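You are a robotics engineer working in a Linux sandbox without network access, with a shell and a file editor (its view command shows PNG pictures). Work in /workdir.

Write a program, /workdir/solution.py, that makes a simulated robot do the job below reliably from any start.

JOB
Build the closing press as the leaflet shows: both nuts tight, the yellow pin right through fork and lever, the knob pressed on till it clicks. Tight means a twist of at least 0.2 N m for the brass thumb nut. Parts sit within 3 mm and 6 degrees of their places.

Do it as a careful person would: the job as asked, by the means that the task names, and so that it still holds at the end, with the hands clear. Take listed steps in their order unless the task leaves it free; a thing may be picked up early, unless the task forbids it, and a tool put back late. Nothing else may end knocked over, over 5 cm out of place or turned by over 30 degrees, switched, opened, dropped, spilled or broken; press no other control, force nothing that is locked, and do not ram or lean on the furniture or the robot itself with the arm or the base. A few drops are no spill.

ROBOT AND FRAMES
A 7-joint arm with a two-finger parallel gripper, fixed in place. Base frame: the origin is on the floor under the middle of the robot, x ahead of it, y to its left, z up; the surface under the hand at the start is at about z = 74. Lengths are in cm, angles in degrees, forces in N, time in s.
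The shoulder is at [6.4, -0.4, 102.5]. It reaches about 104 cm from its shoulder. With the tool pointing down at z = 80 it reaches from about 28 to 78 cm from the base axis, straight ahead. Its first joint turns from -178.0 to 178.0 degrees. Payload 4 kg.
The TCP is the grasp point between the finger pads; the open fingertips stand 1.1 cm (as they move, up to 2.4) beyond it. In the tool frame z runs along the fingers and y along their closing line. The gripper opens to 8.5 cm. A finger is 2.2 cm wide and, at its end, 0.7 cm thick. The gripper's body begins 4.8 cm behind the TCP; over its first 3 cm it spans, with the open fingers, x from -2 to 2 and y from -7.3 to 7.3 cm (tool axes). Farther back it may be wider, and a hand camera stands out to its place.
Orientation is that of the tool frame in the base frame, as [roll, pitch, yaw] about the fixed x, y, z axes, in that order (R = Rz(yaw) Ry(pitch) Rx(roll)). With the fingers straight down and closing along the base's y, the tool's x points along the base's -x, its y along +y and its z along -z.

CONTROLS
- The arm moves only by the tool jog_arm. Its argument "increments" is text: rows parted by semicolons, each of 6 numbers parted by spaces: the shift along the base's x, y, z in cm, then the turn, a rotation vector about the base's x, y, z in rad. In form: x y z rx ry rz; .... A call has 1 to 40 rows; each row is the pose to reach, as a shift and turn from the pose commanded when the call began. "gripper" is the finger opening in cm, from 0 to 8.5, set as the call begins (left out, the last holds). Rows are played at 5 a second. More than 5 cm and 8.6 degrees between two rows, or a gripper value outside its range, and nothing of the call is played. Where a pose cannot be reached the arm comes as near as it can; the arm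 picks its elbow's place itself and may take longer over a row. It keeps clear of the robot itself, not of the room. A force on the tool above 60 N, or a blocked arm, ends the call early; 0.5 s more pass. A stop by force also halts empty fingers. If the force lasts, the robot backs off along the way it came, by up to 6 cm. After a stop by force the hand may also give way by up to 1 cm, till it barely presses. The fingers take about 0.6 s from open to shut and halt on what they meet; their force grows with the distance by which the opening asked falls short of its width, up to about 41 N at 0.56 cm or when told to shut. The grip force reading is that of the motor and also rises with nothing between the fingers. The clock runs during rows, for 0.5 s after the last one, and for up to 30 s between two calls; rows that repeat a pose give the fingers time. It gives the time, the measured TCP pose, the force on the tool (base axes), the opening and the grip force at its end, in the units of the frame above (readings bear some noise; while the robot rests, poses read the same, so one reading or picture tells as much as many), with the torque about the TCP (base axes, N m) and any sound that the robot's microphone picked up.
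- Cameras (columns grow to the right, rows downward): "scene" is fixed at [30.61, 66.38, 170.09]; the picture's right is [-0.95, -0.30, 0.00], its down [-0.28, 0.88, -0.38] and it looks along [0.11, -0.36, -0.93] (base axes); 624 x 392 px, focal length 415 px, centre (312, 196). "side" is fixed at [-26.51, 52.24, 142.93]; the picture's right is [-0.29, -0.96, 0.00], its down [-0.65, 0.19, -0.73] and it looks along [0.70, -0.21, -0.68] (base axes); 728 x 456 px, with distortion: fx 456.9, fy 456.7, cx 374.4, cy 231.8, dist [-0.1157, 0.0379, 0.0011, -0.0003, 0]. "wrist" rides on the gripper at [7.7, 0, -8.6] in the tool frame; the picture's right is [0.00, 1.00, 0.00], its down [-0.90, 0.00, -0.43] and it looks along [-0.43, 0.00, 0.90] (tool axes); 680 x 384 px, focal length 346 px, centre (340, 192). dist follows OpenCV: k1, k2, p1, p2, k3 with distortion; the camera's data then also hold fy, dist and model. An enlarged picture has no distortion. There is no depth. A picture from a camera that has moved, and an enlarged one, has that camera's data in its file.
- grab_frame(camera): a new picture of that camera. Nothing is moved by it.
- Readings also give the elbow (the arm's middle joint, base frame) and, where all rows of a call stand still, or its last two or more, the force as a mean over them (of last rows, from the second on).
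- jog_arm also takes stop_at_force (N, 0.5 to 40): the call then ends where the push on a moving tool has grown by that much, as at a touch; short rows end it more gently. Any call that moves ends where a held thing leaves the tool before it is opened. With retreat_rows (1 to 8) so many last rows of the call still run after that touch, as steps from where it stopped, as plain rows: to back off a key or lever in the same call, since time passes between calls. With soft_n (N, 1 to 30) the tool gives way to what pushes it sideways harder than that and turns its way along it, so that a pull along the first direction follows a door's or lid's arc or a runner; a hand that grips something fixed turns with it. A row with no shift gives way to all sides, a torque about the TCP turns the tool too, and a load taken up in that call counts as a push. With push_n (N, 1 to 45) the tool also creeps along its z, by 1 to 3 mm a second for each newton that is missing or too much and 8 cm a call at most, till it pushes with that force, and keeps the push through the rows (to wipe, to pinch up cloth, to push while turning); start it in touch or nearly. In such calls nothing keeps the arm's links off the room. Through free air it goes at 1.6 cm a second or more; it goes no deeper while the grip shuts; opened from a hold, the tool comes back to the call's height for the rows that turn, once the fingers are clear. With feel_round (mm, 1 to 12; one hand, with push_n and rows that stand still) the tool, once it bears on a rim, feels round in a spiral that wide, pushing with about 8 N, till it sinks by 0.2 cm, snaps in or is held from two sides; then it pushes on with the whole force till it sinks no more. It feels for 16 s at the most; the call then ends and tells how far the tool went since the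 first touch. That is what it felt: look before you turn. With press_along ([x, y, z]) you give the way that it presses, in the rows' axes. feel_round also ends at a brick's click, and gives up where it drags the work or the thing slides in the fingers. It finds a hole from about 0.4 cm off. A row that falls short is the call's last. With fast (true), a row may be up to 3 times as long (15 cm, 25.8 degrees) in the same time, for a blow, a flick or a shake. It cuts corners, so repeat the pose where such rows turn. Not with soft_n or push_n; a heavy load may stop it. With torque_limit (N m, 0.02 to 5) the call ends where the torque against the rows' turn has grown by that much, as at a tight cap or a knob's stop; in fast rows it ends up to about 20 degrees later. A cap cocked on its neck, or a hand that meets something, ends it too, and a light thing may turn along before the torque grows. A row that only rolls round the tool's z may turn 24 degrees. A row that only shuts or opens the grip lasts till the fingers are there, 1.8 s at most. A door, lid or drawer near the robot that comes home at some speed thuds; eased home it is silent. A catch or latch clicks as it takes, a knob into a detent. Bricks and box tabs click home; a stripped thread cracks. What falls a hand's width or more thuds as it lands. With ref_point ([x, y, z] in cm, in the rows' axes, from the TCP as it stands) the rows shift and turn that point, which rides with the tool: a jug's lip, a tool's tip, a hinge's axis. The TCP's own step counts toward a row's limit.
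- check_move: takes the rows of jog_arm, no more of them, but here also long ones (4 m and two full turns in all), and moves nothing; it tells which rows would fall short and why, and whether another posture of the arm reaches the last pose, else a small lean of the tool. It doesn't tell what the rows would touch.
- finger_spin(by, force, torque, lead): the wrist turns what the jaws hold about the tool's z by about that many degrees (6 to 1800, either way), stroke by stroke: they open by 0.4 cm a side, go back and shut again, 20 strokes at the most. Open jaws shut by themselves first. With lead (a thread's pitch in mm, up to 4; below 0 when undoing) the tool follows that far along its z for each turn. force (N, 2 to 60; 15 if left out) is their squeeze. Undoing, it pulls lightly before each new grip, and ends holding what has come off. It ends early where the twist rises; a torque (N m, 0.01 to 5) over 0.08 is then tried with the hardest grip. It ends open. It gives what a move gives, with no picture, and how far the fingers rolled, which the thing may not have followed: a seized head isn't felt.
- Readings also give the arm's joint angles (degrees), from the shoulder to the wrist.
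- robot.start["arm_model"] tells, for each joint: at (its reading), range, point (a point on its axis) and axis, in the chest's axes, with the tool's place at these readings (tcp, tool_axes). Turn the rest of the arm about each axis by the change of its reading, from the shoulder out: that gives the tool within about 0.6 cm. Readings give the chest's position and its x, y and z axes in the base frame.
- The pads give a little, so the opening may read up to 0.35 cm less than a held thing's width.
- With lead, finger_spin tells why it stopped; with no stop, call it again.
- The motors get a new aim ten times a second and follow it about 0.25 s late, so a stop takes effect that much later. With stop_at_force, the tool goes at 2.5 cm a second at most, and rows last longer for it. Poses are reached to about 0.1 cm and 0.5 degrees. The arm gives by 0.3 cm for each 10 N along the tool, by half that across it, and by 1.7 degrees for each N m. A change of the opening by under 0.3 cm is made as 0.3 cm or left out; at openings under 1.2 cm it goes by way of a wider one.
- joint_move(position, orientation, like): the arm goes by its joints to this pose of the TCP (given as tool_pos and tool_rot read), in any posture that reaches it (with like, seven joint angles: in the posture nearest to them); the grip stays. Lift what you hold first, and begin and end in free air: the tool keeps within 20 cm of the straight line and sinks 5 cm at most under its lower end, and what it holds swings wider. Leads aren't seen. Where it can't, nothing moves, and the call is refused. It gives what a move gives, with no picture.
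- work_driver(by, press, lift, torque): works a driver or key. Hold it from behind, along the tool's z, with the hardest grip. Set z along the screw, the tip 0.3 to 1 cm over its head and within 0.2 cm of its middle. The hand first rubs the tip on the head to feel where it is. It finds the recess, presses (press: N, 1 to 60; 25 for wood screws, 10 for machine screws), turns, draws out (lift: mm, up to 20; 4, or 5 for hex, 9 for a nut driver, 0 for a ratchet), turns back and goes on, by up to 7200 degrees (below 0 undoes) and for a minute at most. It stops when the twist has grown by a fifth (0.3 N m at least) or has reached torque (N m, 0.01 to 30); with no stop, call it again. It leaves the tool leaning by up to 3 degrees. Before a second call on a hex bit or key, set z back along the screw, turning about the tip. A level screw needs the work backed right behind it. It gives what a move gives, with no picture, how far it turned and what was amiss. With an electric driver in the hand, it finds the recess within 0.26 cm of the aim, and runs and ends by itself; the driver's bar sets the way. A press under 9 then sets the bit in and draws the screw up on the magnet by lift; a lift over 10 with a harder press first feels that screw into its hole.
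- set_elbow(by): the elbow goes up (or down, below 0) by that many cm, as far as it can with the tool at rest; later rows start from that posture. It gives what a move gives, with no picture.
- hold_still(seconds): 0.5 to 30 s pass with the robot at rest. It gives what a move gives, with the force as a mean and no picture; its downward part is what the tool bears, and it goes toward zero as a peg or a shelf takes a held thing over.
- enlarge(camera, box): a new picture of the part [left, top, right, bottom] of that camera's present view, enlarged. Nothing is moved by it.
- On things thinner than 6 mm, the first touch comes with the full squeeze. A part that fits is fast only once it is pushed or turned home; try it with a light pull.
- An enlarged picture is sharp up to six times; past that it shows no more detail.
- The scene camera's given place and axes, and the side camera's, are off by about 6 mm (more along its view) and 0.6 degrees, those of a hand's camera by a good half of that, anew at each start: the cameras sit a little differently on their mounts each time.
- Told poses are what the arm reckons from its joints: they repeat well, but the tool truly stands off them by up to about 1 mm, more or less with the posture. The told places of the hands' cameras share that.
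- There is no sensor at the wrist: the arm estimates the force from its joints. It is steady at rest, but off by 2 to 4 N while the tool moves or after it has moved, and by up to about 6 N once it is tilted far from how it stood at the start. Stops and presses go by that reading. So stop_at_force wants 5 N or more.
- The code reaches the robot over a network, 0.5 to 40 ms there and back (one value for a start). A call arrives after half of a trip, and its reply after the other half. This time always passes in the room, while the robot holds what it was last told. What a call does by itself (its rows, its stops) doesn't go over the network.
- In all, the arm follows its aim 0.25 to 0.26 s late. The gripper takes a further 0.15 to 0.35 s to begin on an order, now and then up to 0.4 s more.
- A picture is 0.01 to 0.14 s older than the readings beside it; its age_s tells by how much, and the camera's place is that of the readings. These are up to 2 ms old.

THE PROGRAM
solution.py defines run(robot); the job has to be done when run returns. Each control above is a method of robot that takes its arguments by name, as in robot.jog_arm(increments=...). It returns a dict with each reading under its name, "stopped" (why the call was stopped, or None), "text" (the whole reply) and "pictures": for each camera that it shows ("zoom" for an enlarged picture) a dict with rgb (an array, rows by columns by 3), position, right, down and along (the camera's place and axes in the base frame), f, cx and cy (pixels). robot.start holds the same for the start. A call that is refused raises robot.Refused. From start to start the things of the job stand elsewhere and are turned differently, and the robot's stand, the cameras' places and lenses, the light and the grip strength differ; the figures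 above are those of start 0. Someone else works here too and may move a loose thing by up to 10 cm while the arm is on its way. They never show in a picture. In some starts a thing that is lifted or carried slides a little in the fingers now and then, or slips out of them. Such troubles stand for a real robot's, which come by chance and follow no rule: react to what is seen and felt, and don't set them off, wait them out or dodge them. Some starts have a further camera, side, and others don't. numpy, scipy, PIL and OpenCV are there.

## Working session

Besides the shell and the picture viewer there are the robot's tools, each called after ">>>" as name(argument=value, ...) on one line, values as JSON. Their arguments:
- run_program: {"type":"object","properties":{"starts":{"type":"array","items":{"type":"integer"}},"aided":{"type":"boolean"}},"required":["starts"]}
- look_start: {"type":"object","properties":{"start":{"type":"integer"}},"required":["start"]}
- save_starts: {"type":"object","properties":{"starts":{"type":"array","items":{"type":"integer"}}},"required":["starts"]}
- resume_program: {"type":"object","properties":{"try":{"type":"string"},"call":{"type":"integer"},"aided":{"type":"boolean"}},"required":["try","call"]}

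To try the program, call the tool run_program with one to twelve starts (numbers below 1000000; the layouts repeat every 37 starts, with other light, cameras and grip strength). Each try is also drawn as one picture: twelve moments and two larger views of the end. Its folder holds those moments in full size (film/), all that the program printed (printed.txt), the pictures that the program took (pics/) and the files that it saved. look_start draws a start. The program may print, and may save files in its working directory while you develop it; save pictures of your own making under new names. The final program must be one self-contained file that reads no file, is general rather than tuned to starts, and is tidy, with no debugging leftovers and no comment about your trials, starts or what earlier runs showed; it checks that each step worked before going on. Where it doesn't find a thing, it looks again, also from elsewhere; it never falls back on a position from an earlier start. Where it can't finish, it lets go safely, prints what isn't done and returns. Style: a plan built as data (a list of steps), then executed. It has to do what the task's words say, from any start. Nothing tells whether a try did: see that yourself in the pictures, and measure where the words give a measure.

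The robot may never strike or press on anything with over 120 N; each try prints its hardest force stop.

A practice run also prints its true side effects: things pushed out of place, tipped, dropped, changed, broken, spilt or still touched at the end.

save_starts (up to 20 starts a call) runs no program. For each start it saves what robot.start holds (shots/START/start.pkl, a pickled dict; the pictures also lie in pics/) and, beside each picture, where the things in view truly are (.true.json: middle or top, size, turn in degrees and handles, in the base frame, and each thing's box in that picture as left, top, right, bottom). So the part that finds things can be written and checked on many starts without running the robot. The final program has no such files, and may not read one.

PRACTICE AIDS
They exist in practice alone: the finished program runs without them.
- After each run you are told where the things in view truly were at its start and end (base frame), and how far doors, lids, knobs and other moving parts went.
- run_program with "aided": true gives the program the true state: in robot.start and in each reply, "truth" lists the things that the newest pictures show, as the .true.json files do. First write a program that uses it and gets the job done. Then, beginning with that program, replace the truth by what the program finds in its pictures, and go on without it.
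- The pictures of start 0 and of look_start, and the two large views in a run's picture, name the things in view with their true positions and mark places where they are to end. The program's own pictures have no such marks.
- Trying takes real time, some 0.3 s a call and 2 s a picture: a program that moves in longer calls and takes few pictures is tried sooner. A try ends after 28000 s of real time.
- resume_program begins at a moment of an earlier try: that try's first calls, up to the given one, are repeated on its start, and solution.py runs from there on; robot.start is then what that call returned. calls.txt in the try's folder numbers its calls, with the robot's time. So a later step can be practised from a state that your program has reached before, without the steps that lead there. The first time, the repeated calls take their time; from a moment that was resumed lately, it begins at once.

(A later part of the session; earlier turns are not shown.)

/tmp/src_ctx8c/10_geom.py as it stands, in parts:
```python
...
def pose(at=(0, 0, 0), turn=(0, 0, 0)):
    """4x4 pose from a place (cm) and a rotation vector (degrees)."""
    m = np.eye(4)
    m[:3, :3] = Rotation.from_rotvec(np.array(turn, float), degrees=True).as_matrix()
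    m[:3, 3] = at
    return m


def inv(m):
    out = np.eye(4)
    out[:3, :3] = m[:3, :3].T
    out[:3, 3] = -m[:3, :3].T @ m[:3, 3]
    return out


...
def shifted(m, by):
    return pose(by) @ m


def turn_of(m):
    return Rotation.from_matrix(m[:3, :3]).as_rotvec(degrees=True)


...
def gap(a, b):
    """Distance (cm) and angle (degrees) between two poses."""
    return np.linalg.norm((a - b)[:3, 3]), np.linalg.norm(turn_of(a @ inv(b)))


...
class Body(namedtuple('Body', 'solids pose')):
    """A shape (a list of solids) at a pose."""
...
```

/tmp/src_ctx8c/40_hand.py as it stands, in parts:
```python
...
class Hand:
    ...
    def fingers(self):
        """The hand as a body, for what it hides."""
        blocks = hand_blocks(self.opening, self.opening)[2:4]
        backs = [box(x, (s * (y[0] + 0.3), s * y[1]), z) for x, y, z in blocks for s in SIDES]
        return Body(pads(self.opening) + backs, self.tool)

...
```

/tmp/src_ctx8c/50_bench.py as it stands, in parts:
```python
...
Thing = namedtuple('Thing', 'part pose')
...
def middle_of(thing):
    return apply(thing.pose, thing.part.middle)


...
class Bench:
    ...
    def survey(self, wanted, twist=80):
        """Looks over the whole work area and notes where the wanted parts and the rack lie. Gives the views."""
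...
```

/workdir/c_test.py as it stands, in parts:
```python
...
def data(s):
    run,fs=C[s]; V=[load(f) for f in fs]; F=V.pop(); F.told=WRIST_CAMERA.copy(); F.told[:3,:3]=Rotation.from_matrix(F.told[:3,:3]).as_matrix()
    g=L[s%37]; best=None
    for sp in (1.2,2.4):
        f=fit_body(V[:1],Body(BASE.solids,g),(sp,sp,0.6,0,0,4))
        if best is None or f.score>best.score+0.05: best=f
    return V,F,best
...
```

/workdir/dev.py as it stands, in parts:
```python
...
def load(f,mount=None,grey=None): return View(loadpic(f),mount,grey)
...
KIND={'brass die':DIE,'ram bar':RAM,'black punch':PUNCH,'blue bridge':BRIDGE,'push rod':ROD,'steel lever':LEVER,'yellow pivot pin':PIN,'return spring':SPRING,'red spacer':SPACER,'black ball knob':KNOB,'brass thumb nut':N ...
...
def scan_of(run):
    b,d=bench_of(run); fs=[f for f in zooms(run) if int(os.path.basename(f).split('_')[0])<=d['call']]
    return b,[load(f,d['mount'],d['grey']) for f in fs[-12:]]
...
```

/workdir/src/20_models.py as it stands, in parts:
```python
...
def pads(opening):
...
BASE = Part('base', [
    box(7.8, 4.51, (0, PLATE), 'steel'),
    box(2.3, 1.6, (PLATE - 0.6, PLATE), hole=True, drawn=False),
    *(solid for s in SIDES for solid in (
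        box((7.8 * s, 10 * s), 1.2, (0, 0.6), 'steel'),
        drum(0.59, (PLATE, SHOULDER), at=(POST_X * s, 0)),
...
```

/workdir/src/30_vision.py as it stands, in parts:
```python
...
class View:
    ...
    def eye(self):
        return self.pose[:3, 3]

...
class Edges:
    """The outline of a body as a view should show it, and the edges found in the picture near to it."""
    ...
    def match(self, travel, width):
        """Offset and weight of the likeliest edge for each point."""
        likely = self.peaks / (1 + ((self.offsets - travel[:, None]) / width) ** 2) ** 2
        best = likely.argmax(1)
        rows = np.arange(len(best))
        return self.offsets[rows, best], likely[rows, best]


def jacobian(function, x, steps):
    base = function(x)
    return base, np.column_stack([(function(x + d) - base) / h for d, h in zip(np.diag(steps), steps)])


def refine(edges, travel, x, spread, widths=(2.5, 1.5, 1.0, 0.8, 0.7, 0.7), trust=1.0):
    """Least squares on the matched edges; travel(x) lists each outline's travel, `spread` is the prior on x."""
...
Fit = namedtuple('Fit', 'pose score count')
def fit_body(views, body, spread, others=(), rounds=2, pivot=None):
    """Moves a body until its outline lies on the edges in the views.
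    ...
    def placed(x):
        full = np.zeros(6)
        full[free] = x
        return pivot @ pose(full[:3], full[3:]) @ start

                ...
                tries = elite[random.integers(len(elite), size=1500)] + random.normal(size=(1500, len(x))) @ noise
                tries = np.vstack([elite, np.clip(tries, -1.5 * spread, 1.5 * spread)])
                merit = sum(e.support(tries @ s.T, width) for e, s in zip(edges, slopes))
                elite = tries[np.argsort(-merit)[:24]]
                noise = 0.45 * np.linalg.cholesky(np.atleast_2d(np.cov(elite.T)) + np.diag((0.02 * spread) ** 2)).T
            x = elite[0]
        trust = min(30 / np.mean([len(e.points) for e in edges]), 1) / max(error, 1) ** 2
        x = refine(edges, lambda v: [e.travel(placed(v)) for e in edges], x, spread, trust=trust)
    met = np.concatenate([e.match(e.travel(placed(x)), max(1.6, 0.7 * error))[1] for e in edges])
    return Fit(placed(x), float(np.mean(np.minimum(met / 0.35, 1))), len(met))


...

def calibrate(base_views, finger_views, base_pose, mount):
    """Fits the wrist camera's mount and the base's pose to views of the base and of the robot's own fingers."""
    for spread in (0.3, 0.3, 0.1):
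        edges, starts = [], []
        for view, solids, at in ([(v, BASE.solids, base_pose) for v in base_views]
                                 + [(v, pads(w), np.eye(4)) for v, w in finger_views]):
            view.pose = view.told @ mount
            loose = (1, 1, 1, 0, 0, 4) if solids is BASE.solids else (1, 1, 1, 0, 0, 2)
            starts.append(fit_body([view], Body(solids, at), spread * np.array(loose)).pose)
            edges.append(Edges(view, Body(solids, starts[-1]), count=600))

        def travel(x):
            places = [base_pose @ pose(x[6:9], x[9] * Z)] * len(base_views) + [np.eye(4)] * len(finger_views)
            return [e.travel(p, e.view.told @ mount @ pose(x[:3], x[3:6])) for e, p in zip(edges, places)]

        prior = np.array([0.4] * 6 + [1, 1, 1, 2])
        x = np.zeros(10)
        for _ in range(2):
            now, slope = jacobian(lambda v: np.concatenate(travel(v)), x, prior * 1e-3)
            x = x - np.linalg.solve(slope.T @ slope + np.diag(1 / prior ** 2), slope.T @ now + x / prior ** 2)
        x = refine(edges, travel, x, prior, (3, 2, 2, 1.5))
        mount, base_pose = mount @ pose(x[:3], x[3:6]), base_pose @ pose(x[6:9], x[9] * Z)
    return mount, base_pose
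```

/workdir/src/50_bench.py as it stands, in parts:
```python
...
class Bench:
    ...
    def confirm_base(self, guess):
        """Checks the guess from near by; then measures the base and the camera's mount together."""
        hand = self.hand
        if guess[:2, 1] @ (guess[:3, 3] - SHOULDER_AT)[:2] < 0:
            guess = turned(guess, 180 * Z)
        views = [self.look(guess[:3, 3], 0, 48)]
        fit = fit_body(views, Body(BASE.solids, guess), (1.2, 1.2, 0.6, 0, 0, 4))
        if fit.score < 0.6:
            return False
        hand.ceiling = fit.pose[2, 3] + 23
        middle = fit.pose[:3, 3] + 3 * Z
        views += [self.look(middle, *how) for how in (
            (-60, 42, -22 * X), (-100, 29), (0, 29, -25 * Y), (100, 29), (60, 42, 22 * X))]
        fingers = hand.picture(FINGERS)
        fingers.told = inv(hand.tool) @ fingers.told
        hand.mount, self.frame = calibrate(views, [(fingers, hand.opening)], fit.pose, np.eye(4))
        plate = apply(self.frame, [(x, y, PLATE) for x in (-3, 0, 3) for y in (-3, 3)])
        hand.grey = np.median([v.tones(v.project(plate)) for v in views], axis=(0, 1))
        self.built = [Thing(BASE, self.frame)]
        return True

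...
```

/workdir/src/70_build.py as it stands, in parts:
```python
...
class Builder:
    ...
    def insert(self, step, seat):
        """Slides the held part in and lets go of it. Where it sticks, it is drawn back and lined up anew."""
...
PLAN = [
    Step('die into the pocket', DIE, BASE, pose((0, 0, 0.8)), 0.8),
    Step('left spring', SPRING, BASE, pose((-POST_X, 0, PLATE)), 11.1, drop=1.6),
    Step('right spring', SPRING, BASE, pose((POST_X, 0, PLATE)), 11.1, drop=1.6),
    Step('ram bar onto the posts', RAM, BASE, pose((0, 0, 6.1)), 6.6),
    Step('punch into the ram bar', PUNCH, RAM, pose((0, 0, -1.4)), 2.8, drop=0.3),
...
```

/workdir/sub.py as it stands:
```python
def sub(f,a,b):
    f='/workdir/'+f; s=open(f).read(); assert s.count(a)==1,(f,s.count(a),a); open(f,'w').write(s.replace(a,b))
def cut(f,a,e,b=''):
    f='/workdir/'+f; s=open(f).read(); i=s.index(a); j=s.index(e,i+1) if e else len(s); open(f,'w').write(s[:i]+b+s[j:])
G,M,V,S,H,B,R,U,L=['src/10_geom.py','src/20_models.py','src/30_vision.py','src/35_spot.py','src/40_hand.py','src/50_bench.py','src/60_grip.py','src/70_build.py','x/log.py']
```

View /workdir/v/a.png

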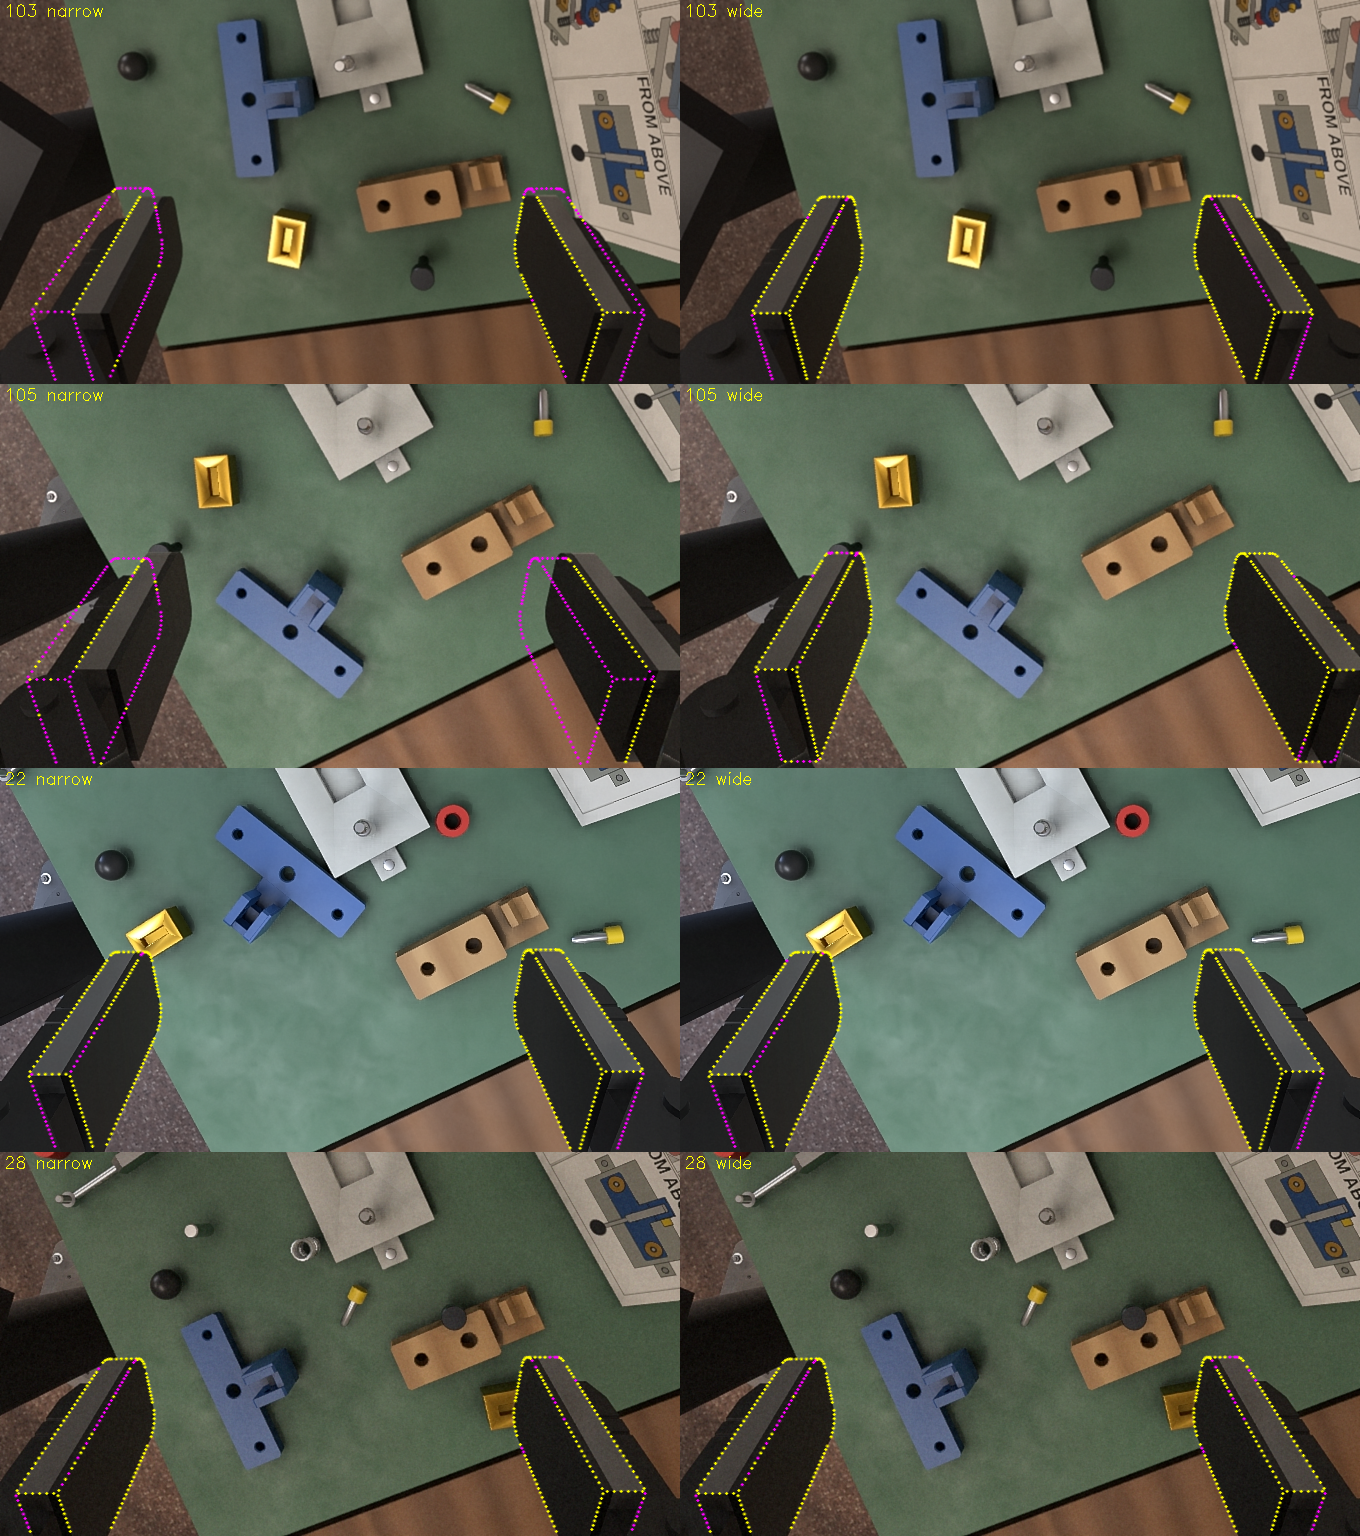

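```bash
cd /workdir && python3 - <<'E'
from sub import *
cut(V,'def calibrate(',None,'') if False else None
s=open('src/30_vision.py').read()
i=s.index('def calibrate(')
s=s[:i]+'''def calibrate(base_views, finger_view, opening, base_pose):
    """Fits the wrist camera's mount and the base's pose to views of the base and of the robot's own fingers.

    Gives the two, and the share of the outline that then meets an edge, view by view.
    """
    views, mount = [*base_views, finger_view], np.eye(4)
    shapes = [BASE.solids] * len(base_views) + [pads(opening)]

    def places(x):
        return [base_pose @ pose(x[6:9], x[9] * Z)] * len(base_views) + [np.eye(4)]

    def travel(x):
        return [e.travel(at, e.view.told @ mount @ pose(x[:3], x[3:6])) for e, at in zip(edges, places(x))]

    for spreads in ((0.4, 0.8, 1.6), (0.3, 0.6), (0.15,), (0.1,)):
        edges, x, prior = [], np.zeros(10), np.array([0.5] * 6 + [1, 1, 1, 2])
        for view, solids, at in zip(views, shapes, places(x)):
            view.pose = view.told @ mount
            fits = (fit_body([view], Body(solids, at), (s, s, s, 0, 0, min(4 * s, 1.2))) for s in spreads)
            edges.append(Edges(view, Body(solids, max(fits, key=lambda fit: fit.score).pose), count=600))
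        for _ in range(2):
            now, slope = jacobian(lambda v: np.concatenate(travel(v)), x, prior * 1e-3)
            x = x - np.linalg.solve(slope.T @ slope + np.diag(1 / prior ** 2), slope.T @ now + x / prior ** 2)
        x = refine(edges, travel, x, prior, (3, 2, 2, 1.5))
        scores = [e.met(t, 1.6).mean() for e, t in zip(edges, travel(x))]
        mount, base_pose = mount @ pose(x[:3], x[3:6]), places(x)[0]
    return mount, base_pose, scores


'''
s=s.replace('''        return self.offsets[rows, best], likely[rows, best]
''','''        return self.offsets[rows, best], likely[rows, best]

    def met(self, travel, width):
        """How surely each point meets an edge, from 0 to 1."""
        return np.minimum(self.match(travel, width)[1] / 0.35, 1)
''')
s=s.replace('''    met = np.concatenate([e.match(e.travel(placed(x)), max(1.6, 0.7 * error))[1] for e in edges])
    return Fit(placed(x), float(np.mean(np.minimum(met / 0.35, 1))), len(met))''','''    met = np.concatenate([e.met(e.travel(placed(x)), max(1.6, 0.7 * error)) for e in edges])
    return Fit(placed(x), float(met.mean()), len(met))''')
open('src/30_vision.py','w').write(s.rstrip('\n')+'\n\n')
E
tail -c 50 src/30_vision.py | od -c | tail -3; cat build.sh
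cat > c_pert.py <<'E'
from c_test import *
import time
def two(s):
    V,F,f=data(s); t=time.process_time(); m,fr,S=calibrate(V,F,8.51,f.pose); t=time.process_time()-t; rng=np.random.default_rng(s); out=[]
    told=[v.told.copy() for v in V+[F]]
    for k in range(N):
        want=pose(rng.normal(size=3)*[.6,.6,.8],rng.normal(size=3)*.6); P=m@inv(want)
        for v,T in zip(V+[F],told): v.told=T@P; v.pose=v.told.copy()
        g=fit_body(V[:1],Body(BASE.solids,shifted(fr,(V[0].pose@inv(told[0]@m)@fr-fr)[:3,3]*(X+Y))),(1.2,1.2,0.6,0,0,4))
        m2,fr2,S2=calibrate(V,F,8.51,g.pose); out.append((gap(m2,want),gap(fr,fr2)[0],min(S2),g.score,want[:3,3]))
    return s,m,fr,np.array(S),t,out
if __name__=='__main__':
    N=int(sys.argv[1]); cv2.setNumThreads(1); R=pickle.load(open('/tmp/cal_last.pkl','rb')); Z_=[]; bad=0;n=0
    for s,m,fr,S,t,out in Pool(2).map(two,[int(a) for a in sys.argv[2:]] or sorted(C)):
        d=gap(m,R[s][0]); Z_.append([fr[2,3],S[:-1].min(),S[-1],t])
        if d[0]>0.06 or d[1]>0.15 or S[:-1].min()<0.8: print(s,'changed',np.round(d,2),m[:3,3].round(2),turn_of(m).round(2),'z %.2f'%fr[2,3],S.round(2))
        for (a,b),c,sc,gs,w in out:
            n+=1
            if a>0.12 or b>0.35 or c>0.15: bad+=1; print('   pert',s,w.round(2),'err %.2f %.2f base %.2f minscore %.2f first %.2f'%(a,b,c,sc,gs))
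    print('z, base score, finger score, cpu: mean',np.mean(Z_,0),'sd',np.std(Z_,0),'min',np.min(Z_,0),'max',np.max(Z_,0),'bad',bad,'of',n)
E
time OMP_NUM_THREADS=1 python3 c_pert.py 2
```

```text
0000040   a   s   e   _   p   o   s   e   ,       s   c   o   r   e   s
0000060  \n  \n
0000062
#!/bin/bash
# usage: build.sh [extra dev files...]
cd /workdir
python3 - "$@" <<'P'
import glob,sys
files=sorted(glob.glob('src/*.py'))+sys.argv[1:]
open('solution.py','w').write('\n\n\n'.join(open(f).read().strip('\n') for f in files)+'\n')
P
python3 -m py_compile solution.py && wc -l solution.py
   pert 8 [-1.04 -0.8  -1.09] err 1.33 8.82 base 0.66 minscore 0.26 first 0.91
9 changed [0. 0.] [-0.16  0.07 -0.14] [0.07 0.4  0.19] z 74.04 [0.94 0.94 0.94 0.75 0.94 0.96 0.82]
   pert 13 [ 1.1  -1.85  0.77] err 1.86 1.51 base 1.10 minscore 0.20 first 0.91
22 changed [0. 0.] [ 0.02  0.11 -0.07] [-0.18  0.31  0.35] z 73.96 [0.99 0.98 0.95 0.9  0.98 0.69 0.88]
   pert 26 [-1.16 -1.81  0.92] err 2.03 2.38 base 2.03 minscore 0.05 first 0.95
28 changed [0.   0.01] [ 0.24 -0.29  0.11] [ 0.22 -0.24  0.55] z 73.97 [0.99 0.92 0.76 0.91 0.96 0.95 0.8 ]
   pert 37 [-1.53 -0.92  0.49] err 1.64 1.84 base 1.99 minscore 0.11 first 0.92
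103 changed [0.77 2.41] [-0.14 -0.35 -0.85] [-0.21 -0.25  0.23] z 73.90 [0.98 0.98 0.96 0.91 0.95 0.96 0.76]
105 changed [0.66 1.26] [-0.67  0.44 -0.07] [-0.06 -0.1  -0.11] z 73.99 [0.99 0.98 0.95 0.9  0.93 0.98 0.87]
   pert 108 [1.75 0.03 1.61] err 2.21 2.25 base 1.13 minscore 0.12 first 0.82
   pert 1017 [ 0.66 -1.34 -0.86] err 2.21 4.28 base 0.66 minscore 0.23 first 0.98
1020 changed [0.   0.01] [ 0.06 -0.24  0.22] [ 0.1   0.08 -0.01] z 74.09 [0.96 0.9  0.94 0.79 0.87 0.89 0.81]
z, base score, finger score, cpu: mean [74.022  0.902  0.839  2.251] sd [0.049 0.048 0.054 0.154] min [73.899  0.692  0.715  1.917] max [74.159  0.962  0.966  2.549] bad 6 of 140
real	4m13.150s
user	8m0.117s
sys	0m6.260s
```

```bash
cd /workdir && python3 - <<'E'
from sub import *
sub(B,'''        hand.mount, self.frame = calibrate(views, [(fingers, hand.opening)], fit.pose, np.eye(4))
''','''        mount, frame, scores = calibrate(views, fingers, hand.opening, fit.pose)
        if min(scores) < 0.5:
            return False
        hand.mount, self.frame = mount, frame
''')
E
cat sub.py | head -20; grep -n "calibrate" src/*.py
cat > /tmp/t.py <<'E'
import sys; sys.path.insert(0,'/workdir')
from c_test import *
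LL=pickle.load(open('layouts.pkl','rb'))
for s in (103,105):
    V,F,f=data(s); m,fr,S=calibrate(V,F,8.51,f.pose)
    b,V=scan_of(f'046_start{s}'); b.frame=fr; b.built=[Thing(BASE,fr)]
    for v in V: v.pose=v.told@m
    b.scan=lambda *a:V; b.survey([st.part for st in PLAN]); out=[]
    for t in LL[s%37][1]:
        if t['name'] in KIND:
            c=[np.linalg.norm((middle_of(x)-t['centre'])[:2]) for x in b.loose if x.part is KIND[t['name']]]; out.append(round(float(min(c)),1) if c else None)
    print(s,out)
E
python3 /tmp/t.py
```

```text
def sub(f,a,b):
    f='/workdir/'+f; s=open(f).read(); assert s.count(a)==1,(f,s.count(a),a); open(f,'w').write(s.replace(a,b))
def cut(f,a,e,b=''):
    f='/workdir/'+f; s=open(f).read(); i=s.index(a); j=s.index(e,i+1) if e else len(s); open(f,'w').write(s[:i]+b+s[j:])
G,M,V,S,H,B,R,U,L=['src/10_geom.py','src/20_models.py','src/30_vision.py','src/35_spot.py','src/40_hand.py','src/50_bench.py','src/60_grip.py','src/70_build.py','x/log.py']
src/30_vision.py:253:def calibrate(base_views, finger_view, opening, base_pose):
src/50_bench.py:98:        mount, frame, scores = calibrate(views, fingers, hand.opening, fit.pose)
103 [0.1, 0.1, 0.1, 0.1, 0.1, 0.1, 0.1, 0.2, 0.1, 0.1, 0.2, 0.2, 0.1, 0.1, 0.1]
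105 [0.0, 0.0, 0.1, 0.0, 0.0, 0.0, 0.0, 0.1, 0.0, 0.1, 0.0, 0.0, 0.0, 0.0]
```

```bash
cd /workdir && ./build.sh x/log.py
```

```text
1992 solution.py
```

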